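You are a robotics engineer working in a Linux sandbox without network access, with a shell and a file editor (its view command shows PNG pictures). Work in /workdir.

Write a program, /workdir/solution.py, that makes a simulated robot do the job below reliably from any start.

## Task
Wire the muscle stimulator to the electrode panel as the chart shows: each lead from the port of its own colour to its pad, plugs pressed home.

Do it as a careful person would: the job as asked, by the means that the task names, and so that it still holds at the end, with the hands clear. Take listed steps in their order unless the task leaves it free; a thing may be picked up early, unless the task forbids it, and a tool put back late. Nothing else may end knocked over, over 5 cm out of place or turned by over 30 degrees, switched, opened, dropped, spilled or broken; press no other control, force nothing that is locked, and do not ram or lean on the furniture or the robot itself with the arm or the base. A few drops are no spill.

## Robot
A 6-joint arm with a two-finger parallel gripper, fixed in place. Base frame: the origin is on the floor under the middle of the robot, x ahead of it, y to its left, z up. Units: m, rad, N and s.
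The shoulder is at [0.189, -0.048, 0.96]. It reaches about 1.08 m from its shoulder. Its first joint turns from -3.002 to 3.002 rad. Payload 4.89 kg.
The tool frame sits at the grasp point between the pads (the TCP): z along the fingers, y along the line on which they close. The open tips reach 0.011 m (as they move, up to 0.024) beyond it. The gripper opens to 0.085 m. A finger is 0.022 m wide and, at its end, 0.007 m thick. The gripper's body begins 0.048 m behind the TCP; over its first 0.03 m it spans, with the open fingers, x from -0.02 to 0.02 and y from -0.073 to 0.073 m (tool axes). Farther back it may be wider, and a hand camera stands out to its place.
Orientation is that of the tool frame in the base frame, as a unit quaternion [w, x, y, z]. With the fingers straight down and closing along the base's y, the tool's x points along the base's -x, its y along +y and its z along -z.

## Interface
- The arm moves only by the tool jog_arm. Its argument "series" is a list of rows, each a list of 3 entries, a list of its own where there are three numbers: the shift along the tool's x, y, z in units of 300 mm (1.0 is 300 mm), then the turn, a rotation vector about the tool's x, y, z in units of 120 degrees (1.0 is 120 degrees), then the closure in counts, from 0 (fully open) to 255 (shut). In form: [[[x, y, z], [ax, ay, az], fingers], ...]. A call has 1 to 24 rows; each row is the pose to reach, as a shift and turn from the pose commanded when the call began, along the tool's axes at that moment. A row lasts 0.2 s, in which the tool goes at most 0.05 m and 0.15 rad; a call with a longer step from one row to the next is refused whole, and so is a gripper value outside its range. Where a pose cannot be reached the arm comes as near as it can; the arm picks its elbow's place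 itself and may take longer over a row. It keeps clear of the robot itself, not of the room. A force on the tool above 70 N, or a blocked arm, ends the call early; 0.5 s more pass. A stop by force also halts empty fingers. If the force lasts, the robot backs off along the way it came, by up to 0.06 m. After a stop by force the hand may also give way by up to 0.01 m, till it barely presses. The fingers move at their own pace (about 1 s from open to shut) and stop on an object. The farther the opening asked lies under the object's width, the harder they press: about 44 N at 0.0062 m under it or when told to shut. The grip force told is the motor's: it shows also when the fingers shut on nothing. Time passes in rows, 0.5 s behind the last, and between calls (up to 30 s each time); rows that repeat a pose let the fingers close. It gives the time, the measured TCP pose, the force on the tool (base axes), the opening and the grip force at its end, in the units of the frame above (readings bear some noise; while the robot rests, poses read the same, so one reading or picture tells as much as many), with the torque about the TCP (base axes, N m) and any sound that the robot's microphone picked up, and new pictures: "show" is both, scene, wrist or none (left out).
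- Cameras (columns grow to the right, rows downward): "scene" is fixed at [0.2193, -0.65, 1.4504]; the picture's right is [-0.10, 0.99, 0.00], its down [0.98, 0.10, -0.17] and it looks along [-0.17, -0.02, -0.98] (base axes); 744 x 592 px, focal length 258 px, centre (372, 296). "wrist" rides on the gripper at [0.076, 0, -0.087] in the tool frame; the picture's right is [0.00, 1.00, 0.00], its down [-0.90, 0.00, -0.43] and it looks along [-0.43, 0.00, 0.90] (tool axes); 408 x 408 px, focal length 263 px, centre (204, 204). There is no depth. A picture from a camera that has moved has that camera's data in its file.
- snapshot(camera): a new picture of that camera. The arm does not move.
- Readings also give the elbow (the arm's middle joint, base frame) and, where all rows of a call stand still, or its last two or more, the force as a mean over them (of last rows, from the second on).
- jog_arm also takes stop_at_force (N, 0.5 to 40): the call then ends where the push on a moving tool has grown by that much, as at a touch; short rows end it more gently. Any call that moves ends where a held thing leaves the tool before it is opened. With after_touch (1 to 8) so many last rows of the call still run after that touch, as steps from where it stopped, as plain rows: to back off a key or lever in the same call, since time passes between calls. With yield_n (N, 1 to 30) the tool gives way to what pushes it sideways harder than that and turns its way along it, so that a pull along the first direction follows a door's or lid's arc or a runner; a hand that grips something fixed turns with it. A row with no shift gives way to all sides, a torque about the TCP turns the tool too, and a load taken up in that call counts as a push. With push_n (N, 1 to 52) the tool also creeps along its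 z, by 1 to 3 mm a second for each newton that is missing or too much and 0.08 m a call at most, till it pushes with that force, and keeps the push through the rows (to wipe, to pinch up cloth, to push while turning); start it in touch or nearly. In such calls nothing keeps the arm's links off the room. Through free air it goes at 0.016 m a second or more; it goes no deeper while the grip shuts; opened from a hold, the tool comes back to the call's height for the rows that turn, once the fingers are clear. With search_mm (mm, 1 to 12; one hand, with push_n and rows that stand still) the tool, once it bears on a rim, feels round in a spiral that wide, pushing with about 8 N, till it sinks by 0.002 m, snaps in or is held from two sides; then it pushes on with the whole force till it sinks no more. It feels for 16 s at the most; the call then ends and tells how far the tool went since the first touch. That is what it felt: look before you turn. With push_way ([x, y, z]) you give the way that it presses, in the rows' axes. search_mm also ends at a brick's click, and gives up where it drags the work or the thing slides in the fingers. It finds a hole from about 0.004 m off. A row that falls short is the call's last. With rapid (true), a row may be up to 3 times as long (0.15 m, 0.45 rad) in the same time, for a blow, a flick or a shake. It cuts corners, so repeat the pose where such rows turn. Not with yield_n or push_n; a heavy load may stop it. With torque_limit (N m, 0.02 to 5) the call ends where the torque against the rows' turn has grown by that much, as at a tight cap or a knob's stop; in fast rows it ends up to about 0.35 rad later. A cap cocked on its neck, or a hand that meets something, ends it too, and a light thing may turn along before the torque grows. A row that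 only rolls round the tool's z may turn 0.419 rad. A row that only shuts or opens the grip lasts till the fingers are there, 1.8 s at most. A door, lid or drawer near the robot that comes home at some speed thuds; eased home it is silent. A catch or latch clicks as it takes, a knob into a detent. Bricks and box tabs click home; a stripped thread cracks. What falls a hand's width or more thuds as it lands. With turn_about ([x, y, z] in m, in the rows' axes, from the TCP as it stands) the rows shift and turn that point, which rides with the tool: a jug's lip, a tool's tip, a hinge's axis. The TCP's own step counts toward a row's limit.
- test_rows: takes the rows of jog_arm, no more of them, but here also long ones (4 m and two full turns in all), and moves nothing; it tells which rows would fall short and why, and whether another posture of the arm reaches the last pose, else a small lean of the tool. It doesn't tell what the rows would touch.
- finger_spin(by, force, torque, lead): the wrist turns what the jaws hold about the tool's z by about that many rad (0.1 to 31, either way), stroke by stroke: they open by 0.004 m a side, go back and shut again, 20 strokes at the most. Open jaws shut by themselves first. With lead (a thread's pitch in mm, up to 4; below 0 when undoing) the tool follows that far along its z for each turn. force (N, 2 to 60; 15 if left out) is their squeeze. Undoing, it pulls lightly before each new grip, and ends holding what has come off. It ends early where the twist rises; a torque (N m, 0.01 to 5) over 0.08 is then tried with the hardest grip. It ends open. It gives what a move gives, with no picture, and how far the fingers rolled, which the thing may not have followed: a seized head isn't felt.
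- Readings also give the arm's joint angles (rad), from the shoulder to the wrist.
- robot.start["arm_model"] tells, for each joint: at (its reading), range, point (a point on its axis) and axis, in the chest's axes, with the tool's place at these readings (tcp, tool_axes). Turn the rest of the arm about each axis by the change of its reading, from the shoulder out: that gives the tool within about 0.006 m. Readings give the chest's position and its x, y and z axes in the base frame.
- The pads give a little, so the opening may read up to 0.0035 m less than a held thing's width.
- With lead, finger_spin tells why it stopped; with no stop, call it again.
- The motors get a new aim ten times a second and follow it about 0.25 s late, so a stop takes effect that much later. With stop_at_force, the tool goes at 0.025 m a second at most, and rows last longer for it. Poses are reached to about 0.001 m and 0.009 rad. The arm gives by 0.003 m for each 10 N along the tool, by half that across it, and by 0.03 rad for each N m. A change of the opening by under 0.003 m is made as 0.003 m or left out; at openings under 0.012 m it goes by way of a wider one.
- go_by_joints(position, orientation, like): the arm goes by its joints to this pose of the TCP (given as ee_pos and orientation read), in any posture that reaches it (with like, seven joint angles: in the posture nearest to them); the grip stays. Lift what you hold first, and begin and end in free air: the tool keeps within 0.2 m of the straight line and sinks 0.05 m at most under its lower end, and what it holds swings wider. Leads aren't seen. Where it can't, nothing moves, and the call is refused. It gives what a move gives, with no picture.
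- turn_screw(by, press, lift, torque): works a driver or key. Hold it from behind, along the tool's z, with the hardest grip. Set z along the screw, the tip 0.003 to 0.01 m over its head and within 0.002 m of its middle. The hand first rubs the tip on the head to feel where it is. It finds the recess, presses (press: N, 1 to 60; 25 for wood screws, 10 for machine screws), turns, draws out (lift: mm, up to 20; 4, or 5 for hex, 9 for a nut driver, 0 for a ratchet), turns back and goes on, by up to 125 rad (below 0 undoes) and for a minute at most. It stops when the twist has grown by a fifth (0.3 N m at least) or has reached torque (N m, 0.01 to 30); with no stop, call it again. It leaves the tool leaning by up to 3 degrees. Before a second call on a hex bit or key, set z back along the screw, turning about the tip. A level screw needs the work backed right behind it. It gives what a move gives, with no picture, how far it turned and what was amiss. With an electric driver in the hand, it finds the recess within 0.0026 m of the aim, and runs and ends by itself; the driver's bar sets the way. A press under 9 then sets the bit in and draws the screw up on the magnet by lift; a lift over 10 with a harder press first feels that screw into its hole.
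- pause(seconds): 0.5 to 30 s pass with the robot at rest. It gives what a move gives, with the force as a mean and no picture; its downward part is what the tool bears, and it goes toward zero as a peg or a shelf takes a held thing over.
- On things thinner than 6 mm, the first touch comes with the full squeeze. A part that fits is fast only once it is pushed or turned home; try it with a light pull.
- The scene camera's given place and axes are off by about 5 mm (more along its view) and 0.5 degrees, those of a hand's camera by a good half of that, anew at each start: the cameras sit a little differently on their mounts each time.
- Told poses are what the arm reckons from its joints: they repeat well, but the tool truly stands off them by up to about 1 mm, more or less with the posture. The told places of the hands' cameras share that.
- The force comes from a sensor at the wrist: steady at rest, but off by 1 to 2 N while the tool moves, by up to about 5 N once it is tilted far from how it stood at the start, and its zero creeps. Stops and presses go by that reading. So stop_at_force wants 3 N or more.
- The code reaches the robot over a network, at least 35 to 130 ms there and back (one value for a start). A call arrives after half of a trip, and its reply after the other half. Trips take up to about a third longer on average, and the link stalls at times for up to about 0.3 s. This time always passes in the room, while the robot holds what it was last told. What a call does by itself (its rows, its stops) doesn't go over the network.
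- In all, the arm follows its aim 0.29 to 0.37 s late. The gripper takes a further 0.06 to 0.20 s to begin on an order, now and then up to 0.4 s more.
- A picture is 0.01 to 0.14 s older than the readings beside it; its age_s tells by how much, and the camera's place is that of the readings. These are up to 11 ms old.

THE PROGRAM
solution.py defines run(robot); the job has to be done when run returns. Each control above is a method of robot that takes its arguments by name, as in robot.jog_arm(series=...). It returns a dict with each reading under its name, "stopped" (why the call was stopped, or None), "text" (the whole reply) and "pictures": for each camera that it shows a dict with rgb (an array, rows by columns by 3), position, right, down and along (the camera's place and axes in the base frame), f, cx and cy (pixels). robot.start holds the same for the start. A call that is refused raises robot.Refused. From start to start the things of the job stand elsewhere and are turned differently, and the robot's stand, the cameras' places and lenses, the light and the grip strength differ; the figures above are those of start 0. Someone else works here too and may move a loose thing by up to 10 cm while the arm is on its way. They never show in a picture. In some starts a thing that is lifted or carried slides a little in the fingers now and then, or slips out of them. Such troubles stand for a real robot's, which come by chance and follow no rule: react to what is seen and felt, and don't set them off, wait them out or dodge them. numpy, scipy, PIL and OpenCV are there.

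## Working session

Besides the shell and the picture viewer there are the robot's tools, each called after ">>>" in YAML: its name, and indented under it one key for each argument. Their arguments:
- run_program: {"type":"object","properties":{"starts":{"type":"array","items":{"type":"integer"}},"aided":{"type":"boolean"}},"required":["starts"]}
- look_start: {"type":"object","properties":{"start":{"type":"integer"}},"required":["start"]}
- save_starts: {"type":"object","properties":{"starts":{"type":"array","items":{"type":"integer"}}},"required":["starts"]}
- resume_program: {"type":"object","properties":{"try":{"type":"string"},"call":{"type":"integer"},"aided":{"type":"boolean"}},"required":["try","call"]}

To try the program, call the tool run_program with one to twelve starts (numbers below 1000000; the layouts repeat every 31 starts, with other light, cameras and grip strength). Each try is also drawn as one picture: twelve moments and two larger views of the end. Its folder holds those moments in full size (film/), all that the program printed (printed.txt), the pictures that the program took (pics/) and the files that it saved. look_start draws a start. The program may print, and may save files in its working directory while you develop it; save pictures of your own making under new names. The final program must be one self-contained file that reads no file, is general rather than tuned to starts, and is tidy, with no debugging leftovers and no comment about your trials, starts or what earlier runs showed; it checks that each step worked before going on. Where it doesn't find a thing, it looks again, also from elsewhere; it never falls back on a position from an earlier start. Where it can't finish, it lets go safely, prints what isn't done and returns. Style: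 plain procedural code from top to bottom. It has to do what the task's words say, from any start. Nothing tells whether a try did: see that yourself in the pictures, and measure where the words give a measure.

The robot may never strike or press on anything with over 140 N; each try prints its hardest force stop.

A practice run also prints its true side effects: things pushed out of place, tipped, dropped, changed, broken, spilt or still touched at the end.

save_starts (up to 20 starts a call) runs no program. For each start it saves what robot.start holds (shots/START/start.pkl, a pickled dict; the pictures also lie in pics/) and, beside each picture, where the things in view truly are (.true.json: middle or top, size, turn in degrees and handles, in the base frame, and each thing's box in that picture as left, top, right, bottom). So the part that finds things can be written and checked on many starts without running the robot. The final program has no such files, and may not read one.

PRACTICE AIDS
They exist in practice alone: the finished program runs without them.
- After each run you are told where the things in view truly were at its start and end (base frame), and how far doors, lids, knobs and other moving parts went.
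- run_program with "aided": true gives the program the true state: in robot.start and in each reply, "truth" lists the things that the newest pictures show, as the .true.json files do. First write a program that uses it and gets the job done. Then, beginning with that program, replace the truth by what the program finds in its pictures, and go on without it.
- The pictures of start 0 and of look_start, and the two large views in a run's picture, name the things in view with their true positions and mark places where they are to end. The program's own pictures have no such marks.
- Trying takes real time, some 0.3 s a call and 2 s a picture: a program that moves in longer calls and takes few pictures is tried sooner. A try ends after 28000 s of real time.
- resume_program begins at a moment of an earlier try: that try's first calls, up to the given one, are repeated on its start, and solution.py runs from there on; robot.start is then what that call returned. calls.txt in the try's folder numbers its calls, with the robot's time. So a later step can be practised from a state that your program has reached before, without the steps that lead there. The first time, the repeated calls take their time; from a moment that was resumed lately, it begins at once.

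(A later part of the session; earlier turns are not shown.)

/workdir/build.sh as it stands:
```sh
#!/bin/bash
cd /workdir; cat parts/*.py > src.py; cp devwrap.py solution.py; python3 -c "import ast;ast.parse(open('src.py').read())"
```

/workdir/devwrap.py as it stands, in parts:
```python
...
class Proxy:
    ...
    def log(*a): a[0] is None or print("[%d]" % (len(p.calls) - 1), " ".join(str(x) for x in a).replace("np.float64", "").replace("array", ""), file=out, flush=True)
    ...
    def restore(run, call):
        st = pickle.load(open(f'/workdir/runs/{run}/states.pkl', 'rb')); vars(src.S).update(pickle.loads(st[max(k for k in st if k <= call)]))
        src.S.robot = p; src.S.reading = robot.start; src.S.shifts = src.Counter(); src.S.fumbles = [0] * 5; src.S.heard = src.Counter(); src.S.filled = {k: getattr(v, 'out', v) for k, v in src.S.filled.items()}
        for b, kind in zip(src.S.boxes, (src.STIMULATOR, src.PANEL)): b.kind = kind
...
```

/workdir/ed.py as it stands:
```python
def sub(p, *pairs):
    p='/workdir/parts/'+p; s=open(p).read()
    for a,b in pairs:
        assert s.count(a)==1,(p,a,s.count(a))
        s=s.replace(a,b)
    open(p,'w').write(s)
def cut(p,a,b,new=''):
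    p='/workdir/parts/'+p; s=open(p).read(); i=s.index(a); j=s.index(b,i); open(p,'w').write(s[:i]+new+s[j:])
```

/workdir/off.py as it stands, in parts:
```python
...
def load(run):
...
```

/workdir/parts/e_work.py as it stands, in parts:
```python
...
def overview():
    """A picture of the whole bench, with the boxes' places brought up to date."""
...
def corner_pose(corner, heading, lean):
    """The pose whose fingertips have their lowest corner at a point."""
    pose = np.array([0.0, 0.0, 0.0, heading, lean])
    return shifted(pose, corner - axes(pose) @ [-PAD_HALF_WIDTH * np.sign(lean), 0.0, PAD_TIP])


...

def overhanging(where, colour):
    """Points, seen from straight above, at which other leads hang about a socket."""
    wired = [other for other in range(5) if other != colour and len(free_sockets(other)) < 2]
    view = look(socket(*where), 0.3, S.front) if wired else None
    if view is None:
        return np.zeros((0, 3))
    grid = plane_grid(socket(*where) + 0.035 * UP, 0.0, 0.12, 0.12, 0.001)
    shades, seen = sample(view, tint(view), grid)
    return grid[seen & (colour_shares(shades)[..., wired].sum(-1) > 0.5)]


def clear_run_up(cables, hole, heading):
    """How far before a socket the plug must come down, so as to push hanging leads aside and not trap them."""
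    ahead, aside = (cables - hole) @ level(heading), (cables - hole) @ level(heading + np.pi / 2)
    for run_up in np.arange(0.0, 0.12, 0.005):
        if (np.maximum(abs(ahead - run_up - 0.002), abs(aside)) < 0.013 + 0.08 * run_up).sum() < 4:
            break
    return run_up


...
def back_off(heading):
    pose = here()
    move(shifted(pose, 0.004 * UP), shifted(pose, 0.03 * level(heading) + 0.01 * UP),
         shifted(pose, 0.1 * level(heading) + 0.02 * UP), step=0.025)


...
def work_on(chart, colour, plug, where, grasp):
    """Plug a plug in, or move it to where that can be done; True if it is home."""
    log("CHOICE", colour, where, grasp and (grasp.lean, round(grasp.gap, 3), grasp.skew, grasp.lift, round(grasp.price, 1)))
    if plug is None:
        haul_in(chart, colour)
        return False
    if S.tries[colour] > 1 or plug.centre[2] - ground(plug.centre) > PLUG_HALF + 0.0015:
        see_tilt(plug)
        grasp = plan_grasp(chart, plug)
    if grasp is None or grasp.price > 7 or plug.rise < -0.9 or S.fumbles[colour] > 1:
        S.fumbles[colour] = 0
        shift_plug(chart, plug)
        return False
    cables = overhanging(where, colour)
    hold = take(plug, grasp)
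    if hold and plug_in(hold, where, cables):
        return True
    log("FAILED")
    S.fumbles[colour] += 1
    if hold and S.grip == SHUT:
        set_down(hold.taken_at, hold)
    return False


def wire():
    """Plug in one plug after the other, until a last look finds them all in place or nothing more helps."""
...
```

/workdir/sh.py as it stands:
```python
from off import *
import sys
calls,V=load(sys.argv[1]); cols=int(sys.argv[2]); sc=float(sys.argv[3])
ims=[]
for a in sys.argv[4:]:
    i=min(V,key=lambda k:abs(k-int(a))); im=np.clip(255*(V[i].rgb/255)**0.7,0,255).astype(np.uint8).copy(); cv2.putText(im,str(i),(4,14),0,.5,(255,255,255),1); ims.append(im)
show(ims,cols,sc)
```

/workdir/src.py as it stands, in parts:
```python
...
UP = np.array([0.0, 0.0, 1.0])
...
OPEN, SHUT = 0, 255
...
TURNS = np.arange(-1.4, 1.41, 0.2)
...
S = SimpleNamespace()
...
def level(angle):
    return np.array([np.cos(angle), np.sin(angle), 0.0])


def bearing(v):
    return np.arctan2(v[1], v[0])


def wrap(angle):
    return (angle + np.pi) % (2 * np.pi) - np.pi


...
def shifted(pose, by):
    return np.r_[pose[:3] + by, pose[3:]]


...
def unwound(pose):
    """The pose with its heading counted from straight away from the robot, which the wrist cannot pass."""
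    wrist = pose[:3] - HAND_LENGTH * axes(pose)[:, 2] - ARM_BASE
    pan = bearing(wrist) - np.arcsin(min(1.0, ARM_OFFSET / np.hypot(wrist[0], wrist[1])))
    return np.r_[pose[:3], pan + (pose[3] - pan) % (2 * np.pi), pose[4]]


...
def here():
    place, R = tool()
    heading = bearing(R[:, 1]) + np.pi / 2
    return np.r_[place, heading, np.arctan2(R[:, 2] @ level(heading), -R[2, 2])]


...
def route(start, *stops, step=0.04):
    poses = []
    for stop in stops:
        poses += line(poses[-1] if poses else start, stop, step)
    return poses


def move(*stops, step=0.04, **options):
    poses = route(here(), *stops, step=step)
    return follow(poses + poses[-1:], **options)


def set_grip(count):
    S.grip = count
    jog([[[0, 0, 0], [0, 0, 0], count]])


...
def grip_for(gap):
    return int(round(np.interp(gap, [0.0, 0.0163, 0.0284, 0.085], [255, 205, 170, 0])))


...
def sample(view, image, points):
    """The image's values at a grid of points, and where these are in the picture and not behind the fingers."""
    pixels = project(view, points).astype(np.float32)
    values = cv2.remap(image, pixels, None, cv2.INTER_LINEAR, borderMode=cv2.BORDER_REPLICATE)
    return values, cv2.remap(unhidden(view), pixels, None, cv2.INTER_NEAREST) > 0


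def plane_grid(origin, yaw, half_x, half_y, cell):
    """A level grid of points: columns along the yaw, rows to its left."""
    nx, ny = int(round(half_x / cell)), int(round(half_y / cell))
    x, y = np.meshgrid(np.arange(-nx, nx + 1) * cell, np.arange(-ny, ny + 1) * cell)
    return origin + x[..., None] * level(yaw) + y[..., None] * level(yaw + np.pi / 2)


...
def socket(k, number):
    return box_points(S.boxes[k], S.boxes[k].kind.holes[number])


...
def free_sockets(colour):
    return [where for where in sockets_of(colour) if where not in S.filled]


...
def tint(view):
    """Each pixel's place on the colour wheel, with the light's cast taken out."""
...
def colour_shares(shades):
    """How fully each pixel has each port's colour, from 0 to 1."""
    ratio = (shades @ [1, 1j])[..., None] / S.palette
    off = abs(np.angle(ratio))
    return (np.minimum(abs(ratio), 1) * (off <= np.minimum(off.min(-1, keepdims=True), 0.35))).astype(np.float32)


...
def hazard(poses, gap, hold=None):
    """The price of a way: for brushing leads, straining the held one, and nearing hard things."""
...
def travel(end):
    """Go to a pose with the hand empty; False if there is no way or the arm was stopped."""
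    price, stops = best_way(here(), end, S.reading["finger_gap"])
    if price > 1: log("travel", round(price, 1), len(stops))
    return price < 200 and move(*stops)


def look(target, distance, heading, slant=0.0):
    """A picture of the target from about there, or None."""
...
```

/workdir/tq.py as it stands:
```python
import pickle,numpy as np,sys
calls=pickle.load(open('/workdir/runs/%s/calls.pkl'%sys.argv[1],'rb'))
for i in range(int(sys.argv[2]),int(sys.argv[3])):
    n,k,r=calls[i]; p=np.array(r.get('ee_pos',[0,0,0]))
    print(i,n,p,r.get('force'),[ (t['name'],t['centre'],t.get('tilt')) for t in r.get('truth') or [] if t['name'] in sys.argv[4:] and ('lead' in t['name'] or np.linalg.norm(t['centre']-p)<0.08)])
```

```bash
cd /workdir && python3 res.py 053 | cut -c1-400; grep -n -E 'CHOICE|pushed|touch|home|loaded|COMB|AGAIN|FILLED|PRINT|check' runs/053_start133/log.txt | cut -c1-140 | tail -75
```

```text
053_start133 [471] real time 1818 cpu 52 | grip ['32.9'] | run-ups ['0.005', '0.035'] | extra probes 0 | home 0.1..3.3
     153:FOULED 155:FOULED 255:shift 414:COMB 429:COMB 444:COMB
053_start152 [459] real time 1753 cpu 57 | grip ['24.7'] | run-ups [] | extra probes 0 | home -0.2..0.2
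     139:shift 268:shift 290:shift
053_start153 [426] real time 1562 cpu 53 | grip ['22.8'] | run-ups ['0.005'] | extra probes 0 | home -0.1..0.2
     255:shift 326:FLATTENED
053_start154 [423] real time 1564 cpu 51 | grip ['40.4'] | run-ups ['0.01'] | extra probes 0 | home 0.1..0.4
     81:FOULED 83:FOULED 255:shift
053_start169 [465] real time 1656 cpu 62 | grip ['22.5'] | run-ups ['0.015'] | extra probes 0 | home -0.3..0.3
     37:shift 161:shift 295:shift [458] check (0, 3) 0.24 0.56
053_start170 [435] real time 1637 cpu 53 | grip ['29.2'] | run-ups [] | extra probes 2 | home -0.5..0.7
     266:shift [428] check (0, 3) 0.26 0.47
053_start171 [397] real time 1399 cpu 50 | grip ['24.5'] | run-ups [] | extra probes 0 | home -0.4..0.1
053_start173 [549] real time 1892 cpu 79 | grip ['28.6'] | run-ups ['0.025', '0.015'] | extra probes 0 | home -0.2..0.5
     69:shift 273:shift 298:shift 323:shift 348:shift 483:shift 519:FLATTENED [544] check (1, 3) 0.17 0.3 [544] check (1, 1) 0.21 0.33
053_start174 [451] real time 1751 cpu 63 | grip ['44.1'] | run-ups ['0.035'] | extra probes 0 | home -1.1..0.4
     39:shift 95:shift
053_start177 [432] real time 1679 cpu 50 | grip ['26.1'] | run-ups ['0.015'] | extra probes 0 | home -0.1..0.9
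     50:FOULED 52:FOULED 66:COMB 158:shift
053_start179 [418] real time 1497 cpu 51 | grip ['24.1'] | run-ups ['0.015'] | extra probes 1 | home -0.1..0.5
     252:shift
053_start234 [452] real time 1831 cpu 57 | grip ['31.9'] | run-ups ['0.015', '0.015'] | extra probes 0 | home -0.0..0.8
     69:shift 210:FOULED 306:shift 438:AGAIN (
34:[59] touch 0.0005 0.0087 [1.7, 0.0, 1.5]
35:[61] loaded 0.0 [-1.3, 2.2, 31.3] 0.0076
36:[62] home 0.0004 [1.0, 0.1, 6.4] 0.0076
53:[69] CHOICE 4 (1, 1) (0.785, (0.021), 0.0, 0.0022, (1.0))
61:[86] pushed 0.0006 True [1.4, 4.4, 23.0] 0.0136
62:[91] touch -0.0 0.0097 [2.1, 0.3, 1.9]
63:[93] loaded -0.0 [1.2, 4.1, 31.1] 0.0076
64:[94] home 0.0001 [1.9, -0.3, 6.0] 0.0076
79:[105] CHOICE 2 (0, 2) (0.785, (0.027), 0.0, 0.0052, (1.5))
87:[124] pushed 0.0007 True [1.5, 3.6, 22.7] 0.0136
88:[129] touch 0.0004 0.0092 [1.7, 0.4, 0.9]
89:[131] loaded 0.0001 [-1.7, 1.5, 31.7] 0.008
90:[132] home 0.0003 [1.2, 0.4, 6.7] 0.0076
104:[139] CHOICE 2 (1, 0) (0.785, (0.027), 0.0, 0.0022, (0.2))
116:[161] pushed 0.0011 True [0.3, 2.7, 21.6] 0.0136
117:[166] touch 0.0005 0.0087 [0.6, 0.2, 1.8]
118:[168] loaded -0.0001 [2.2, 3.2, 30.8] 0.0076
119:[169] home 0.0003 [1.8, -0.1, 5.4] 0.0076
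131:[180] CHOICE 3 (0, 3) (0.785, (0.027), 0.0, 0.0022, (0.0))
143:[203] pushed 0.0003 True [0.3, 2.6, 22.8] 0.0136
144:[208] touch 0.0004 0.0087 [2.3, 0.4, 1.5]
145:[210] loaded 0.0001 [-1.0, 1.6, 30.7] 0.0076
146:[211] home 0.0004 [1.3, 1.8, 6.8] 0.0076
157:[218] CHOICE 3 (1, 4) (0.785, (0.027), 0.0, 0.0022, (0.0))
165:[236] pushed 0.001 True [1.6, 1.6, 23.9] 0.0136
166:[241] touch 0.0002 0.0092 [2.3, 0.6, 1.7]
167:[243] loaded -0.0001 [1.6, 2.0, 31.1] 0.0076
168:[244] home 0.0001 [2.4, 0.1, 5.6] 0.0076
177:[255] CHOICE 1 (0, 1) None
192:[275] CHOICE 1 (0, 1) (0.785, (0.027), 0.0, 0.0022, (0.0))
201:[297] pushed 0.0001 True [-1.7, 4.4, 24.3] 0.0136
202:[302] touch 0.0003 0.0092 [2.3, 0.7, 2.0]
203:[304] loaded 0.0002 [-2.3, 4.2, 30.5] 0.0076
204:[305] home 0.0005 [1.3, 1.9, 7.0] 0.0076
212:[312] CHOICE 1 (1, 2) (0.7, (0.03), 0.1, 0.0022, (2.2))
221:[332] pushed 0.0008 True [1.9, 4.2, 22.7] 0.0136
222:[337] touch 0.0003 0.0092 [2.4, 0.6, 2.1]
223:[339] loaded 0.0001 [1.7, 4.4, 30.1] 0.0071
224:[340] home 0.0004 [2.2, 1.5, 7.7] 0.0071
230:[351] CHOICE 0 (0, 0) (0.785, (0.027), 0.0, 0.0022, (0.0))
238:[370] pushed 0.0009 True [-2.2, 4.5, 23.2] 0.0136
239:[375] touch 0.0003 0.0092 [2.0, 0.2, 2.0]
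240:[377] loaded 0.0002 [-1.7, 2.0, 29.2] 0.0076
241:[378] home 0.0005 [1.4, 1.2, 6.3] 0.0076
246:[385] CHOICE 0 (1, 3) (0.785, (0.027), 0.0, 0.0022, (0.3))
258:[406] pushed 0.0026 True [1.1, 1.2, 23.8] 0.0136
259:[411] touch 0.0024 0.0103 [2.7, 0.2, -0.3]
260:[414] COMB -1 0.0003 [1.9, -0.5, 1.9]
261:[419] touch 0.0023 0.0103 [2.9, 0.2, 1.8]
262:[421] loaded 0.0005 [3.9, -1.1, 27.6] 0.0076
263:[422] home 0.0025 [4.7, -1.0, 10.3] 0.0071
264:[426] touch 0.0035 0.0092 [2.7, -0.4, 0.1]
265:[429] COMB 1 0.002 [1.3, 0.7, 3.0]
266:[434] touch 0.0022 0.0103 [3.5, -0.4, 2.5]
267:[436] loaded 0.0014 [3.5, -0.1, 29.3] 0.0069
268:[437] home 0.0018 [4.8, -1.2, 5.6] 0.0069
269:[441] touch 0.0035 0.0099 [1.9, 0.1, 1.4]
270:[444] COMB -1 0.0002 [1.7, 0.0, 2.1]
271:[449] touch 0.0027 0.0099 [2.1, 0.2, 1.4]
272:[451] loaded 0.0016 [2.9, -1.7, 29.7] 0.0076
273:[452] home 0.0033 [3.6, -1.3, 8.5] 0.0076
274:[456] touch 0.0014 0.0129 [2.3, 0.5, 1.0]
275:[458] loaded 0.0009 [3.5, -0.5, 27.8] 0.0071
276:[459] home 0.0024 [4.5, -2.2, 9.8] 0.0071
279:[466] check (0, 0) 0.62 0.38
280:[466] check (0, 1) 0.64 0.36
281:[466] check (0, 2) 0.64 0.36
282:[466] check (0, 3) 0.64 0.36
283:[466] check (0, 4) 0.44 0.18
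284:[468] check (1, 3) 0.65 0.35
285:[468] check (1, 2) 0.68 0.32
286:[468] check (1, 0) 0.8 0.2
287:[468] check (1, 4) 0.74 0.26
288:[468] check (1, 1) 0.76 0.23
291:[471] FILLED 10
```

```bash
cd /workdir && sed -n 246,259p runs/053_start133/log.txt | cut -c1-160; python3 tq.py 053_start133 400 462 'green plug' 'yellow lead' | cut -c1-200; python3 sh.py 053_start133 2 1.6 387 401 468 471
```

```text
[385] CHOICE 0 (1, 3) (0.785, (0.027), 0.0, 0.0022, (0.3))
[385] travel 2.2 3
[388] travel 1.3 3
[391] refit [ 0.3661 -0.4576  0.7469] 2.966 -0.0 0.02 0.07 2
[394] refit [ 0.3663 -0.4577  0.747 ] 2.972 0.0 0.02 0.08 3
[397] gap 0.0136 32.4 [3.1, 0.7, 0.0]
[397] seat [-0.0034 -0.      0.0247] 0.777
[398] approach 3.2 turn 0.0 run-up 0.035 2
[401] box 1 (0.48, ([0.0002, 0.002 , 0.    ]), (-0.015), [])
[401] hover False slide 0.001 0.16 [-0.0034  0.      0.0247]
[403] swept [ 0.0003 -0.0003  0.0001 -0.0049  0.0043] [2.1, -0.2, 1.4] None
[405] probe 0 0 0.0057 [1.4, 0.5, 12.6]
[406] pushed 0.0026 True [1.1, 1.2, 23.8] 0.0136
[411] touch 0.0024 0.0103 [2.7, 0.2, -0.3]
400 jog_arm [ 0.4413 -0.4965  0.8573] [1.8, -0.1, 0.5] [('yellow lead', [0.505, -0.564, 0.806], None), ('green plug', [0.442, -0.516, 0.841], 1)]
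401 snapshot [0 0 0] None [('yellow lead', [0.505, -0.564, 0.806], None)]
402 jog_arm [ 0.4412 -0.4964  0.8163] [2.2, -0.2, 1.2] [('yellow lead', [0.505, -0.564, 0.806], None), ('green plug', [0.442, -0.516, 0.801], 0)]
403 jog_arm [ 0.4423 -0.5317  0.8142] [2.1, -0.2, 1.4] [('yellow lead', [0.505, -0.564, 0.806], None), ('green plug', [0.443, -0.551, 0.798], 1)]
404 jog_arm [ 0.4413 -0.5313  0.8142] [2.6, 0.0, 1.5] [('yellow lead', [0.505, -0.564, 0.806], None), ('green plug', [0.442, -0.551, 0.798], 0)]
405 jog_arm [ 0.4416 -0.5311  0.8066] [1.4, 0.5, 12.6] [('yellow lead', [0.504, -0.563, 0.805], None), ('green plug', [0.443, -0.55, 0.791], 0)]
406 jog_arm [ 0.4421 -0.5308  0.8033] [1.1, 1.2, 23.8] [('yellow lead', [0.504, -0.563, 0.805], None), ('green plug', [0.443, -0.55, 0.788], 0)]
407 jog_arm [ 0.442  -0.5315  0.8045] [1.9, -0.7, 3.1] [('yellow lead', [0.504, -0.563, 0.805], None), ('green plug', [0.443, -0.551, 0.789], 1)]
408 jog_arm [ 0.4421 -0.5315  0.8035] [1.9, 0.0, 0.6] [('yellow lead', [0.504, -0.563, 0.805], None), ('green plug', [0.444, -0.551, 0.789], 3)]
409 jog_arm [ 0.4418 -0.5417  0.8343] [1.9, -0.2, 0.5] [('yellow lead', [0.504, -0.563, 0.805], None), ('green plug', [0.444, -0.551, 0.789], 3)]
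410 jog_arm [ 0.4418 -0.5416  0.8343] [2.3, -0.1, 0.1] [('yellow lead', [0.504, -0.563, 0.805], None), ('green plug', [0.444, -0.551, 0.789], 2)]
411 jog_arm [ 0.4423 -0.5421  0.827 ] [2.7, 0.2, -0.3] [('yellow lead', [0.504, -0.563, 0.805], None), ('green plug', [0.444, -0.551, 0.789], 3)]
412 jog_arm [ 0.4422 -0.5421  0.8279] [2.0, -0.1, 0.6] [('yellow lead', [0.504, -0.563, 0.805], None), ('green plug', [0.444, -0.551, 0.789], 4)]
413 jog_arm [ 0.4414 -0.5306  0.8085] [1.9, -0.4, 0.8] [('yellow lead', [0.504, -0.563, 0.805], None), ('green plug', [0.444, -0.551, 0.789], 4)]
414 jog_arm [ 0.4426 -0.5319  0.7969] [1.9, -0.5, 1.9] [('yellow lead', [0.504, -0.563, 0.805], None), ('green plug', [0.444, -0.551, 0.789], 4)]
415 jog_arm [ 0.4424 -0.5577  0.7983] [0.6, 2.1, 1.2] [('yellow lead', [0.504, -0.563, 0.805], None), ('green plug', [0.444, -0.551, 0.789], 4)]
416 jog_arm [ 0.4425 -0.5576  0.7984] [0.7, 1.8, 0.9] [('yellow lead', [0.504, -0.563, 0.805], None), ('green plug', [0.444, -0.551, 0.789], 4)]
417 jog_arm [ 0.4423 -0.5426  0.8336] [1.8, -0.3, 0.3] [('yellow lead', [0.505, -0.563, 0.805], None), ('green plug', [0.444, -0.551, 0.789], 4)]
418 jog_arm [ 0.4423 -0.5417  0.8336] [2.3, -0.2, 0.6] [('yellow lead', [0.505, -0.563, 0.805], None), ('green plug', [0.444, -0.551, 0.789], 4)]
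419 jog_arm [ 0.4426 -0.5428  0.8269] [2.9, 0.2, 1.8] [('yellow lead', [0.505, -0.563, 0.805], None), ('green plug', [0.444, -0.551, 0.789], 5)]
420 jog_arm [ 0.4428 -0.5429  0.8273] [3.0, -0.9, 2.4] [('yellow lead', [0.505, -0.563, 0.805], None), ('green plug', [0.443, -0.552, 0.789], 4)]
421 jog_arm [ 0.4436 -0.5427  0.8251] [3.9, -1.1, 27.6] [('yellow lead', [0.504, -0.563, 0.805], None), ('green plug', [0.444, -0.552, 0.787], 5)]
422 jog_arm [ 0.4432 -0.5428  0.8271] [4.7, -1.0, 10.3] [('yellow lead', [0.504, -0.563, 0.805], None), ('green plug', [0.444, -0.552, 0.789], 4)]
423 jog_arm [ 0.4429 -0.5426  0.8276] [2.1, -0.3, 0.7] [('yellow lead', [0.505, -0.563, 0.805], None), ('green plug', [0.443, -0.551, 0.789], 2)]
424 jog_arm [ 0.4422 -0.5418  0.8292] [1.7, -0.3, 0.7] [('yellow lead', [0.505, -0.563, 0.805], None), ('green plug', [0.443, -0.551, 0.789], 2)]
425 jog_arm [ 0.4422 -0.5418  0.8292] [1.9, -0.2, 0.6] [('yellow lead', [0.505, -0.563, 0.805], None), ('green plug', [0.443, -0.551, 0.789], 2)]
426 jog_arm [ 0.4427 -0.542   0.8281] [2.7, -0.4, 0.1] [('yellow lead', [0.504, -0.563, 0.805], None), ('green plug', [0.444, -0.552, 0.788], 4)]
427 jog_arm [ 0.4427 -0.542   0.8281] [2.1, 0.0, 0.7] [('yellow lead', [0.504, -0.563, 0.805], None), ('green plug', [0.444, -0.552, 0.788], 5)]
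428 jog_arm [ 0.4418 -0.5535  0.8084] [2.2, -0.2, 1.0] [('yellow lead', [0.504, -0.563, 0.805], None), ('green plug', [0.444, -0.552, 0.788], 5)]
429 jog_arm [ 0.4426 -0.5524  0.7986] [1.3, 0.7, 3.0] [('yellow lead', [0.504, -0.563, 0.805], None), ('green plug', [0.444, -0.552, 0.788], 5)]
430 jog_arm [ 0.4417 -0.5265  0.7991] [1.9, -0.7, 0.4] [('yellow lead', [0.504, -0.563, 0.805], None), ('green plug', [0.444, -0.552, 0.788], 5)]
431 jog_arm [ 0.4417 -0.5265  0.7991] [1.9, -0.7, 0.8] [('yellow lead', [0.504, -0.563, 0.805], None), ('green plug', [0.444, -0.552, 0.788], 5)]
432 jog_arm [ 0.4422 -0.5417  0.8338] [2.0, 0.1, 0.1] [('yellow lead', [0.504, -0.563, 0.805], None), ('green plug', [0.444, -0.552, 0.788], 5)]
433 jog_arm [ 0.4423 -0.5417  0.834 ] [2.1, 0.2, 0.2] [('yellow lead', [0.504, -0.563, 0.805], None), ('green plug', [0.444, -0.552, 0.788], 5)]
434 jog_arm [ 0.4423 -0.5418  0.8268] [3.5, -0.4, 2.5] [('yellow lead', [0.504, -0.563, 0.805], None), ('green plug', [0.444, -0.552, 0.788], 5)]
435 jog_arm [ 0.4425 -0.5419  0.8273] [2.6, -0.9, 2.7] [('yellow lead', [0.504, -0.563, 0.805], None), ('green plug', [0.443, -0.552, 0.788], 4)]
436 jog_arm [ 0.4435 -0.5424  0.826 ] [3.5, -0.1, 29.3] [('yellow lead', [0.504, -0.563, 0.805], None), ('green plug', [0.444, -0.552, 0.788], 6)]
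437 jog_arm [ 0.4432 -0.5425  0.8264] [4.8, -1.2, 5.6] [('yellow lead', [0.504, -0.563, 0.805], None), ('green plug', [0.444, -0.552, 0.788], 6)]
438 jog_arm [ 0.4433 -0.5425  0.8265] [1.9, -0.1, 0.6] [('yellow lead', [0.504, -0.563, 0.805], None), ('green plug', [0.443, -0.551, 0.789], 1)]
439 jog_arm [ 0.4415 -0.5415  0.8312] [2.2, 0.0, 0.2] [('yellow lead', [0.504, -0.563, 0.805], None), ('green plug', [0.443, -0.551, 0.789], 1)]
440 jog_arm [ 0.4415 -0.5416  0.8312] [2.0, -0.5, 0.2] [('yellow lead', [0.504, -0.563, 0.805], None), ('green plug', [0.443, -0.551, 0.789], 1)]
441 jog_arm [ 0.4419 -0.5418  0.8281] [1.9, 0.1, 1.4] [('yellow lead', [0.504, -0.563, 0.805], None), ('green plug', [0.444, -0.551, 0.789], 3)]
442 jog_arm [ 0.4419 -0.5418  0.8281] [1.7, -0.4, 0.8] [('yellow lead', [0.504, -0.563, 0.805], None), ('green plug', [0.444, -0.551, 0.789], 3)]
443 jog_arm [ 0.4414 -0.5315  0.8085] [1.9, -0.1, 1.0] [('yellow lead', [0.504, -0.563, 0.805], None), ('green plug', [0.444, -0.551, 0.789], 3)]
444 jog_arm [ 0.4427 -0.5305  0.7968] [1.7, 0.0, 2.1] [('yellow lead', [0.504, -0.563, 0.805], None), ('green plug', [0.444, -0.551, 0.789], 3)]
445 jog_arm [ 0.4421 -0.5567  0.7987] [1.4, 3.4, 2.1] [('yellow lead', [0.504, -0.563, 0.805], None), ('green plug', [0.444, -0.551, 0.789], 3)]
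446 jog_arm [ 0.4421 -0.5567  0.7988] [1.3, 3.0, 2.2] [('yellow lead', [0.504, -0.563, 0.805], None), ('green plug', [0.444, -0.551, 0.789], 3)]
447 jog_arm [ 0.443  -0.543   0.8328] [2.4, -0.2, 0.6] [('yellow lead', [0.504, -0.563, 0.805], None), ('green plug', [0.444, -0.551, 0.789], 3)]
448 jog_arm [ 0.443  -0.543   0.8329] [2.3, -0.3, 0.6] [('yellow lead', [0.504, -0.563, 0.805], None), ('green plug', [0.444, -0.551, 0.789], 3)]
449 jog_arm [ 0.4423 -0.5429  0.8273] [2.1, 0.2, 1.4] [('yellow lead', [0.504, -0.563, 0.805], None), ('green plug', [0.444, -0.551, 0.789], 3)]
450 jog_arm [ 0.4423 -0.5431  0.8278] [1.9, -1.0, 2.1] [('yellow lead', [0.504, -0.563, 0.805], None), ('green plug', [0.443, -0.551, 0.789], 3)]
451 jog_arm [ 0.4433 -0.5433  0.8262] [2.9, -1.7, 29.7] [('yellow lead', [0.504, -0.563, 0.805], None), ('green plug', [0.444, -0.552, 0.788], 4)]
452 jog_arm [ 0.4428 -0.5433  0.8279] [3.6, -1.3, 8.5] [('yellow lead', [0.504, -0.563, 0.805], None), ('green plug', [0.443, -0.551, 0.789], 4)]
453 jog_arm [ 0.4428 -0.5432  0.8279] [2.1, 0.0, 0.7] [('yellow lead', [0.504, -0.563, 0.805], None), ('green plug', [0.443, -0.551, 0.789], 3)]
454 jog_arm [ 0.442  -0.5421  0.8302] [2.4, -0.1, 0.7] [('yellow lead', [0.504, -0.563, 0.805], None), ('green plug', [0.443, -0.551, 0.789], 3)]
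455 jog_arm [ 0.4421 -0.5421  0.8303] [2.1, -0.3, 0.5] [('yellow lead', [0.504, -0.563, 0.805], None), ('green plug', [0.443, -0.551, 0.789], 3)]
456 jog_arm [ 0.4425 -0.5425  0.826 ] [2.3, 0.5, 1.0] [('yellow lead', [0.504, -0.563, 0.805], None), ('green plug', [0.443, -0.551, 0.788], 3)]
457 jog_arm [ 0.442  -0.5426  0.8278] [2.3, 0.2, 0.6] [('yellow lead', [0.504, -0.563, 0.805], None), ('green plug', [0.443, -0.551, 0.789], 3)]
458 jog_arm [ 0.4425 -0.5428  0.8257] [3.5, -0.5, 27.8] [('yellow lead', [0.504, -0.563, 0.805], None), ('green plug', [0.443, -0.552, 0.787], 4)]
459 jog_arm [ 0.4426 -0.5431  0.8272] [4.5, -2.2, 9.8] [('yellow lead', [0.504, -0.563, 0.805], None), ('green plug', [0.443, -0.552, 0.789], 4)]
460 jog_arm [ 0.4425 -0.5428  0.8273] [2.1, -0.3, 0.9] [('yellow lead', [0.504, -0.563, 0.805], None), ('green plug', [0.444, -0.551, 0.789], 3)]
461 jog_arm [ 0.4391 -0.4433  0.8447] [2.2, -0.5, 0.7] [('yellow lead', [0.504, -0.563, 0.805], None)]
```

View /workdir/v/a.png

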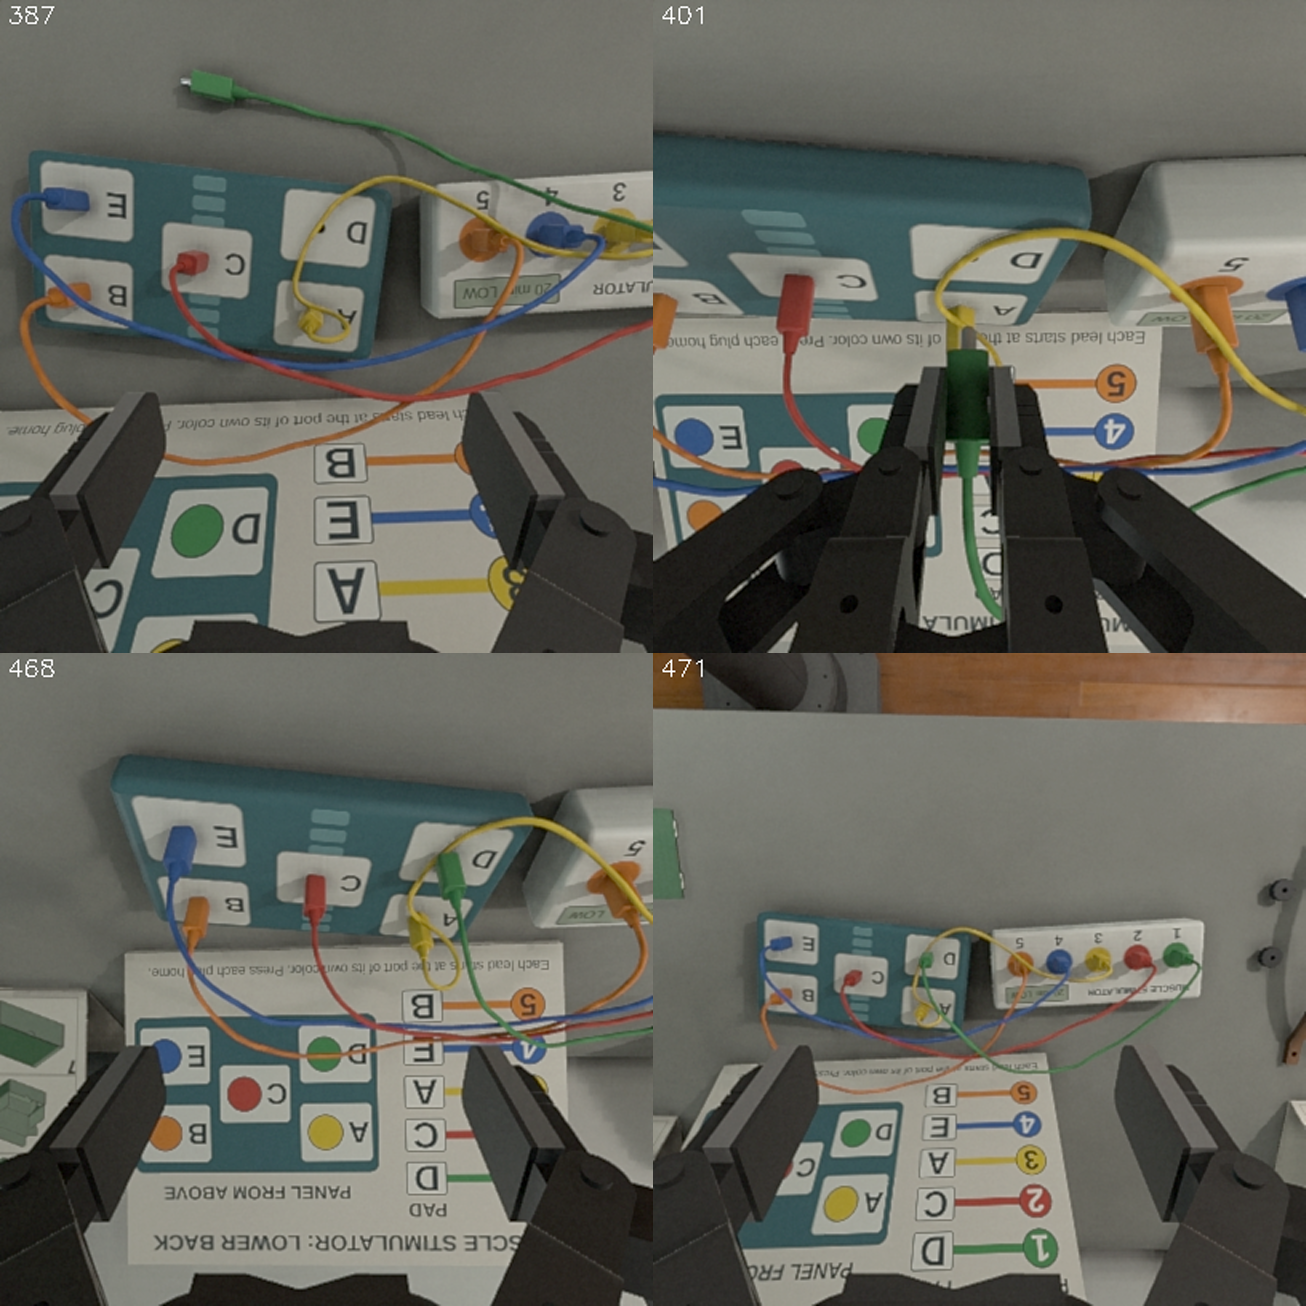

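```bash
cd /workdir && cat parts/d_room.py; grep -n 'def colour_shares' -A16 parts/c_plugs.py parts/b_boxes.py; grep -n 'def tint' -A10 parts/*.py; cat off.py | head -40
```

```text
# ---------------------------------------------------------------- keeping clear

def between(start, end, count):
    return np.linspace(np.asarray(start, float), np.asarray(end, float), count)


def hand_balls(gap):
    """Balls (x, y, z, radius) in the tool's frame that cover the hand; the fingers' have no radius."""
    key = round(gap, 3)
    if key not in S.hands:
        points = []
        for block in hand_blocks(key):
            for face in np.split(block, 2):
                points += [between(a, b, int(np.linalg.norm(a - b) / 0.006) + 2)[1:]
                           for a, b in zip(face, np.roll(face, 1, axis=0))]
            points.append(sum(np.split(block, 2)) / 2)
        points = np.vstack(points)
        S.hands[key] = np.vstack([np.c_[points, np.zeros(len(points))],
                                  between([0, 0, -0.115, 0.04], [0, 0, -0.27, 0.044], 7),
                                  between([0.045, 0, -0.117, 0.008], [0.081, 0, -0.098, 0.019], 3),
                                  between([-0.042, 0, -0.096, 0.02], [-0.042, 0, -0.11, 0.02], 2)])
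    return S.hands[key]


def body_balls(pose, gap):
    """Balls that cover the hand, the wrist and the forearm; None out of reach."""
    arm = arm_posture(pose)
    if arm is None:
        return None
    hand = hand_balls(gap)
    links = np.vstack([between(arm.wrist, arm.knuckle, 4), between(arm.knuckle, arm.knuckle - 0.15 * arm.side, 5),
                       between(arm.knuckle - 0.127 * arm.side, arm.elbow, 10)])
    return np.vstack([np.c_[pose[:3] + hand[:, :3] @ axes(pose).T, hand[:, 3]],
                      np.c_[links, np.full(len(links), 0.05)]])


def block_distance(points, centre, R, half):
    outside = abs((points - centre) @ R) - half
    return np.linalg.norm(np.maximum(outside, 0), axis=-1) + np.minimum(outside.max(-1), 0)


def box_axes(box):
    return Rotation.from_rotvec(box.yaw * UP).as_matrix()


def box_distance(points):
    return np.min([block_distance(points, box.top - box.kind.height * UP, box_axes(box),
                                  [*box.kind.half, box.kind.height]) for box in S.boxes], axis=0)


def ground(point):
    """The height of what a thing at this point would lie on."""
    tops = [box.top[2] for box in S.boxes
            if point[2] > box.top[2] - 0.01 and (abs((point - box.top) @ box_axes(box))[:2] < box.kind.half).all()]
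    return max(tops, default=S.table)


def hard_room(balls, plugs=()):
    """The least distance from the balls to the boxes, the charts behind them, and plugs; the table counts too."""
    points, radii = balls[:, :3], balls[:, 3]
    height = points[:, 2] - S.table
    corners = np.vstack([box_points(box, np.multiply(box.kind.half, [[1, 1], [-1, 1], [1, -1], [-1, -1]]))
                         for box in S.boxes])
    charts = points @ level(S.front) - (corners @ level(S.front)).min() + 0.45 * height + 0.025
    distances = [box_distance(points), np.maximum(charts, height - 0.33), height + np.where(radii > 0, -0.005, 0.01)]
    for where in S.filled:
        distances.append(block_distance(points, socket(*where) + 0.02 * UP, np.eye(3), [0.008, 0.008, 0.02]))
    for plug in plugs:
        R = plug_axes(plug)
        distances += [block_distance(points, plug.centre, R, [BODY_HALF, PLUG_HALF, PLUG_HALF]),
                      block_distance(points, plug.centre - 0.004 * R[:, 0], R, [BODY_HALF + 0.014, 0.003, 0.003])]
    return (np.min(distances, axis=0) - radii).min()


def arches():
    """Points about where the leads that are plugged in stand in the air."""
    points = []
    for colour in range(len(S.pads)):
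        ends = [socket(*where) + 0.038 * UP for where in sockets_of(colour) if where in S.filled]
        if len(ends) == 2:
            height = np.sqrt(max(0.2 * LEAD_LENGTH ** 2 - np.sum((ends[1] - ends[0]) ** 2) / 4, 0.002))
            turn = np.linspace(0, np.pi, 30)[:, None]
            points.append(ends[0] + (ends[1] - ends[0]) * (1 - np.cos(turn)) / 2 + height * np.sin(turn) * UP)
        elif ends:
            points.append(between(ends[0], ends[0] + 0.08 * UP, 6))
    return np.vstack(points) if points else np.zeros((0, 3))


def brushing(balls):
    """How much the balls crowd the standing leads."""
    points = arches()
    room = (spatial.distance.cdist(points, balls[:, :3]) - balls[:, 3]).min(1)
    return np.square(np.clip(1 - room / 0.035, 0, 2)).sum()


def hazard(poses, gap, hold=None):
    """The price of a way: for brushing leads, straining the held one, and nearing hard things."""
    prices = []
    for pose in poses:
        balls = body_balls(pose, gap)
        if balls is None:
            return np.inf
        strain = 0.0
        if hold:
            pin, body, collar = (pose[:3] + axes(pose) @ held_point(hold, along) for along in (0.022, 0.006, -0.024))
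            balls = np.vstack([balls, np.r_[pin, 0.002], np.r_[body, 0.009]])
            for anchor in hold.anchors:
                strain = np.linalg.norm(collar - anchor - 0.038 * UP) - (LEAD_LENGTH - 0.07)
        prices.append(brushing(balls) + 20000 * max(0.0, 0.003 - hard_room(balls)) + 300 * max(0.0, strain))
    return max(prices) + 0.1 * sum(prices) + 0.01 * len(poses)


def best_way(start, end, gap, hold=None):
    """The stops of the least hazardous of a few ways, with its price; at need, one that draws the arm in."""
    best = np.inf, [end]
    for rise, out in ((0, 0), (0.04, 0), (0.02, 0.06), (0.1, 0), (0.06, 0.12), (0.2, 0), (0.16, 0.12)):
        height = max(min(start[2], end[2]) + rise, min(max(start[2], end[2]), S.table + 0.14 + rise))
        stops = [shifted(pose, max(0.0, height - pose[2]) * UP + out * level(S.front)) for pose in (start, end)]
        stops = stops + [end] if rise else [end]
        price = hazard(route(start, *stops), gap, hold)
        best = min(best, (price, stops), key=lambda way: way[0])
        if best[0] < 1.0:
            break
    if best[0] > 200:
        stops = [shifted(pose, 0.1 * UP - 0.15 * level(bearing(pose[:3] - ARM_BASE))) for pose in (start, end)] + [end]
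        best = min(best, (hazard(route(start, *stops), gap, hold), stops), key=lambda way: way[0])
    return best


def travel(end):
    """Go to a pose with the hand empty; False if there is no way or the arm was stopped."""
    price, stops = best_way(here(), end, S.reading["finger_gap"])
    if price > 1: log("travel", round(price, 1), len(stops))
    return price < 200 and move(*stops)


def look(target, distance, heading, slant=0.0):
    """A picture of the target from about there, or None."""
    for more, turn in itertools.product((0.0, 0.15, 0.3, 0.45), (0.0, 0.3, -0.3)):
        pose = viewpoint(target, distance, heading + turn, slant + more)
        if hazard([pose], S.reading["finger_gap"]) < 3 and travel(pose):
            return snapshot()
    return None
parts/b_boxes.py:267:def colour_shares(shades):
parts/b_boxes.py-268-    """How fully each pixel has each port's colour, from 0 to 1."""
parts/b_boxes.py-269-    ratio = (shades @ [1, 1j])[..., None] / S.palette
parts/b_boxes.py-270-    off = abs(np.angle(ratio))
parts/b_boxes.py-271-    return (np.minimum(abs(ratio), 1) * (off <= np.minimum(off.min(-1, keepdims=True), 0.35))).astype(np.float32)
parts/b_boxes.py-272-
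parts/b_boxes.py-273-
parts/b_boxes.py-274-def chart_dots(view):
parts/b_boxes.py-275-    """The pixels of the five coloured dots in the chart's drawing of the panel, or None."""
parts/b_boxes.py-276-    shades = tint(view) @ [1, 1j]
parts/b_boxes.py-277-    shares = colour_shares(tint(view))
parts/b_boxes.py-278-    teal = (abs(shades) > 0.2) & (abs(wrap(np.angle(shades) - np.radians(190))) < 0.35)
parts/b_boxes.py-279-    for outline in cv2.findContours(teal.astype(np.uint8), cv2.RETR_EXTERNAL, cv2.CHAIN_APPROX_SIMPLE)[0]:
parts/b_boxes.py-280-        drawing = cv2.fillConvexPoly(np.zeros(teal.shape, np.uint8), cv2.convexHull(outline), 1)
parts/b_boxes.py-281-        if drawing.sum() < 1500:
parts/b_boxes.py-282-            continue
parts/b_boxes.py-283-        dots = [ndimage.binary_opening((shares[..., colour] > 0.6) & (drawing > 0), iterations=2)
parts/b_boxes.py:252:def tint(view):
parts/b_boxes.py-253-    """Each pixel's place on the colour wheel, with the light's cast taken out."""
parts/b_boxes.py-254-    if not hasattr(view, "tint"):
parts/b_boxes.py-255-        rgb = cv2.GaussianBlur(view.rgb, (0, 0), 0.6)
parts/b_boxes.py-256-        bleached = np.clip((rgb.max(2) - 240) / 12, 0, 1)
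parts/b_boxes.py-257-        for limit in (0.3, 0.12):
parts/b_boxes.py-258-            high, low = rgb.max(2), rgb.min(2)
parts/b_boxes.py-259-            grey = rgb[(high - low < limit * high) & (high > 45) & (low < 240)]
parts/b_boxes.py-260-            if len(grey) > 500:
parts/b_boxes.py-261-                rgb = rgb / np.median(grey / grey.mean(1, keepdims=True), axis=0)
parts/b_boxes.py-262-        shades = unbleach(rgb @ np.exp(2j * np.pi / 3 * np.arange(3)) / (rgb.max(2) + 10), bleached)
import pickle, numpy as np, importlib, cv2, glob
from PIL import Image
from types import SimpleNamespace
import src
from src import *
np.set_printoptions(suppress=True, precision=4, linewidth=200)
src.log=lambda *a: print('  ',*a)
def load(run):
    calls=pickle.load(open(f'/workdir/runs/{run}/calls.pkl','rb'))
    S.joint_range = np.delete(np.array(calls[0][2]["arm_model"]["range"], float), 2, axis=0)
    S.mount=np.zeros(6); views={}
    class R:
        def snapshot(s,camera): return s.r
    S.robot=R()
    for i,(n,k,r) in enumerate(calls):
        if 'ee_pos' in r: S.reading=r
        if n=='snapshot' and 'wrist' in r['pictures']:
            S.robot.r=r; v=snapshot(); v.truth=r.get('truth'); v.i=i; views[i]=v
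    return calls,views
def show(ims,cols=4,scale=1,out='v/a.png'):
    ims=[np.clip(i if i.ndim==3 else np.dstack([i]*3),0,255).astype(np.uint8) for i in ims]
    ims=[cv2.resize(i,None,fx=scale,fy=scale,interpolation=cv2.INTER_CUBIC if scale>1 else cv2.INTER_AREA) for i in ims]
    h=max(i.shape[0] for i in ims);w=max(i.shape[1] for i in ims);rows=-(-len(ims)//cols)
    o=np.zeros((rows*h,min(cols,len(ims))*w,3),np.uint8)
    for k,i in enumerate(ims): o[k//cols*h:k//cols*h+i.shape[0],k%cols*w:k%cols*w+i.shape[1]]=i
    Image.fromarray(o).save('/workdir/'+out)
```

```bash
cd /workdir && python3 - <<'EOF'
from ed import *
cut('e_work.py','def overhanging(','def clear_run_up(','''def leads_at(view, points, colours):
    """For each of a grid of points, in which of these colours the picture shows it."""
    shades, seen = sample(view, tint(view), points)
    return (colour_shares(shades)[..., colours] > 0.5) & seen[..., None]


def lying_by(view, hole, colours):
    """If a lead lies so low by a hole that a plug would pin it, the way from the hole to it and how far off it is."""
    grid = np.vstack([plane_grid(hole + height * UP, 0.0, 0.012, 0.012, 0.001) for height in (0.002, 0.006, 0.01)])
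    offsets = (grid - hole)[..., :2]
    shown, near = leads_at(view, grid, colours), np.linalg.norm(offsets, axis=-1) < 0.0105
    for k in np.flatnonzero(shown[near].sum(0) > 15):
        lead = offsets[shown[..., k]]
        across = np.linalg.eigh(np.cov(lead.T))[1][:, 0]
        turn = wrap(2 * (bearing(across) - S.front)) / 2
        side_view = look(hole, 0.25, S.front + np.clip(turn, -1.0, 1.0), 0.6)
        log("BESIDE", colours[k], shown[near, k].sum(), side_view and (shown & leads_at(side_view, grid, colours))[near, k].sum(), round(lead.mean(0) @ across, 4), round(turn, 2))
        if side_view and (shown & leads_at(side_view, grid, colours))[near, k].sum() > 8:
            off = lead.mean(0) @ across
            return np.r_[across, 0.0] * np.sign(off), abs(off)
    return None


def sweep(start, end):
    """Draw the shut fingertips close over a box's top from one point to another."""
    def stroke(heading, height):
        first, last = (corner_pose(point + height * UP, heading, -np.pi / 4) for point in (start, end))
        return shifted(first, 0.03 * level(heading) + 0.04 * UP), shifted(first, 0.01 * UP), first, last

    def price(turn):
        return hazard(route(*stroke(S.front + turn, 0.004), step=0.01), 0.0) + 3 * abs(turn)

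    turn = min(TURNS, key=price)
    above, *stops = stroke(S.front + turn, 0.001)
    log("SWEEP", round(turn, 2), round(price(turn), 1), round(wrap(bearing(end - start) - S.front), 2))
    set_grip(SHUT)
    if price(turn) < 40 and travel(above):
        move(*stops, stop_at_force=6)
        log("swept off", here() - unwound(stops[-1]), S.reading["force"])
        move(shifted(here(), 0.1 * (start - end)), shifted(here(), 0.015 * UP), step=0.02)
        back_off(S.front + turn)
    set_grip(grip_for(0.03))


def clear_socket(where, colour):
    """Sweep leads that lie on a socket off it; the points, seen from straight above, at which others hang about it."""
    wired = [other for other in range(5) if other != colour and len(free_sockets(other)) < 2]
    hole = socket(*where)
    for side in (1, -1, 1, 0):
        view = look(hole, 0.3, S.front) if wired else None
        if view is None:
            return np.zeros((0, 3))
        lying = side and lying_by(view, hole, wired)
        if not lying:
            break
        way, off = lying
        sweep(hole + (off - 0.015 * side) * way, hole + 0.035 * side * way)
    grid = plane_grid(hole + 0.035 * UP, 0.0, 0.12, 0.12, 0.001)
    return grid[leads_at(view, grid, wired).any(-1)]


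''')
sub('e_work.py',('cables = overhanging(where, colour)','cables = clear_socket(where, colour)'))
EOF
./build.sh; awk 'length>120' parts/*.py | grep -v 'log('; python3 -c "
import pickle; print(sorted(pickle.load(open('runs/053_start133/states.pkl','rb'))))"
cat > exp_on.py <<'EOF'
restore("053_start133", 380); wire(); overview(); log("FILLED", len(S.filled))
EOF
```

```text
[28, 64, 96, 134, 171, 213, 246, 266, 307, 342, 380]
```

>>> resume_program:
  try: "053_start133"
  call: 380
  aided: true

```text
start 133: the program ran to its end; ended at 850 s after 135 calls; force stops 0; side effects: none; picture: runs/054_start133/film.png
truly, at the start (base frame, m): blue lead middle [0.567, -0.355, 0.743]; blue plug middle [0.799, -0.363, 0.747], turned -160.0 degrees; blue plug middle [0.336, -0.347, 0.747], turned 157.0 degrees; yellow lead middle [0.43, -0.376, 0.743]; yellow plug middle [0.662, -0.379, 0.747], turned 159.0 degrees; yellow plug middle [0.199, -0.372, 0.747], turned 177.0 degrees; green lead middle [0.594, -0.437, 0.743]; green plug middle [0.822, -0.41, 0.747], turned -145.0 degrees; green plug middle [0.367, -0.455, 0.747], turned -118.0 degrees; orange lead middle [0.51, -0.452, 0.744]; orange plug middle [0.735, -0.432, 0.747], turned 121.0 degrees; orange plug middle [0.28, -0.445, 0.747], turned -143.0 degrees; red lead middle [0.5, -0.475, 0.743]; red plug middle [0.732, -0.475, 0.747], turned 149.0 degrees; red plug middle [0.268, -0.475, 0.747], turned 157.0 degrees; back electrode panel middle [0.364, -0.575, 0.756], turned 175.0 degrees
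truly, at the end (base frame, m): blue lead middle [0.429, -0.58, 0.858]; blue plug middle [0.594, -0.55, 0.8], turned -88.0 degrees; blue plug middle [0.279, -0.536, 0.786], turned 95.0 degrees; yellow lead middle [0.489, -0.549, 0.802]; yellow plug middle [0.637, -0.547, 0.801], turned -90.0 degrees; yellow plug middle [0.442, -0.601, 0.789], turned 143.0 degrees; green lead middle [0.557, -0.558, 0.851]; green plug middle [0.725, -0.54, 0.799], turned -89.0 degrees; green plug middle [0.443, -0.539, 0.786], turned 1.0 degrees; orange lead middle [0.419, -0.632, 0.855]; orange plug middle [0.55, -0.555, 0.799], turned -89.0 degrees; orange plug middle [0.278, -0.598, 0.786], turned 95.0 degrees; red lead middle [0.518, -0.6, 0.854]; red plug middle [0.682, -0.544, 0.799], turned -88.0 degrees; red plug middle [0.36, -0.568, 0.786], turned 82.0 degrees; muscle stimulator middle [0.639, -0.555, 0.762], turned -175.0 degrees
```

```bash
cd /workdir && cut -c1-170 runs/054_start133/log.txt | head -50
```

```text
[3] box 0 (0.73, ([-0.0002,  0.002 ,  0.    ]), (-0.0), [])
[3] box 1 (0.75, ([0.0012, 0.0004, 0.    ]), (-0.0), [3])
[5] plug [(0, ([ 0.3665, -0.4573,  0.7474]), (2.96), (-0.0), (-0.02), (0.08))]
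[5] option 0 -97.3 namespace(lean=0.785, along=0, gap=(0.027), skew=0.0, width=0.014, lift=0.0022, price=(0.3493172816291726))
[5] CHOICE 0 (1, 3) (0.785, (0.027), 0.0, 0.0022, (0.3))
[5] travel 2.2 3
[7] travel 2.6 3
[10] BESIDE 2 217 75 0.0012 0.96
[10] SWEEP -0.0 1.1 0.96
[13] swept off [ 0.0003 -0.0004  0.0006  0.0059  0.0018] [3.0, -0.8, 1.0]
[16] travel 2.0 3
[18] travel 2.9 3
[20] BESIDE 2 215 0 -0.0024 1.55
[23] refit [ 0.3657 -0.4575  0.7471] 2.967 0.0 0.02 0.07 2
[26] refit [ 0.3659 -0.4577  0.7471] 2.971 -0.0 0.02 0.08 3
[29] gap 0.0136 32.3 [3.5, 0.2, -0.2]
[29] seat [-0.0033  0.      0.0243] 0.779
[30] approach 7.3 turn 0.0 run-up 0.085 2
[33] box 1 (0.56, ([0.0013, 0.0068, 0.    ]), (0.06), [3])
[33] hover False slide 0.001 0.19 [-0.0033  0.      0.0243]
[35] swept [ 0.0005  0.0005 -0.0013  0.0043  0.0055] [2.2, 0.6, 0.6] None
[37] probe 0 0 0.0102 [1.4, 3.1, 14.3]
[40] probe 3 0 0.0103 [1.1, 3.1, 14.6]
[43] probe -3 0 0.0105 [0.9, 1.5, 14.8]
[46] probe 6 0 0.0108 [1.2, 2.8, 13.9]
[49] probe -6 0 0.0104 [1.4, 1.1, 13.2]
[52] probe 1.5 2.5 0.0102 [1.3, 1.1, 11.9]
[55] probe 1.5 -2.5 0.0103 [0.5, 1.1, 14.0]
[58] probe -1.5 2.5 0.0103 [1.5, 3.7, 14.4]
[61] probe -1.5 -2.5 0.0102 [0.5, 3.7, 13.6]
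[64] probe 9 0 0.0105 [0.8, 0.2, 14.1]
[67] probe -9 0 0.0103 [1.4, 2.0, 14.8]
[70] FAILED
[78] box 0 (0.73, ([0., 0., 0.]), (-0.0), [])
[78] box 1 (0.77, ([0.0022, 0.008 , 0.    ]), (0.06), [])
[78] BOX MOVED
[82] plug [(0, ([ 0.367 , -0.4471,  0.7475]), (2.98), (-0.0), (0.01), (0.08))]
[82] option 0 -96.7 namespace(lean=0.785, along=0, gap=(0.027), skew=0.0, width=0.014, lift=0.0022, price=(0.00110000714481881))
[82] CHOICE 0 (1, 3) (0.785, (0.027), 0.0, 0.0022, (0.0))
[84] TILT [ 0.367  -0.4471  0.7475] -0.0 (([ 0.366 , -0.4469,  0.7471]), (0.01), (-0.33), (0.1))
[84] travel 2.8 3
[88] BESIDE 2 246 136 0.002 -0.64
[88] SWEEP -0.0 2.3 2.51
[91] swept off [-0.0008 -0.0002  0.0002 -0.0078  0.0018] [2.4, 0.6, 1.1]
[94] travel 3.0 3
[100] refit [ 0.366  -0.4471  0.7469] 2.991 0.01 -0.14 0.11 2
[103] refit [ 0.3663 -0.4473  0.7469] 2.989 0.0 -0.01 0.11 3
[106] gap 0.0136 32.2 [3.3, 0.4, 0.2]
[106] seat [-0.0037 -0.      0.0235] 0.786
[107] approach 2.7 turn 0.0 run-up 0.03 2
```

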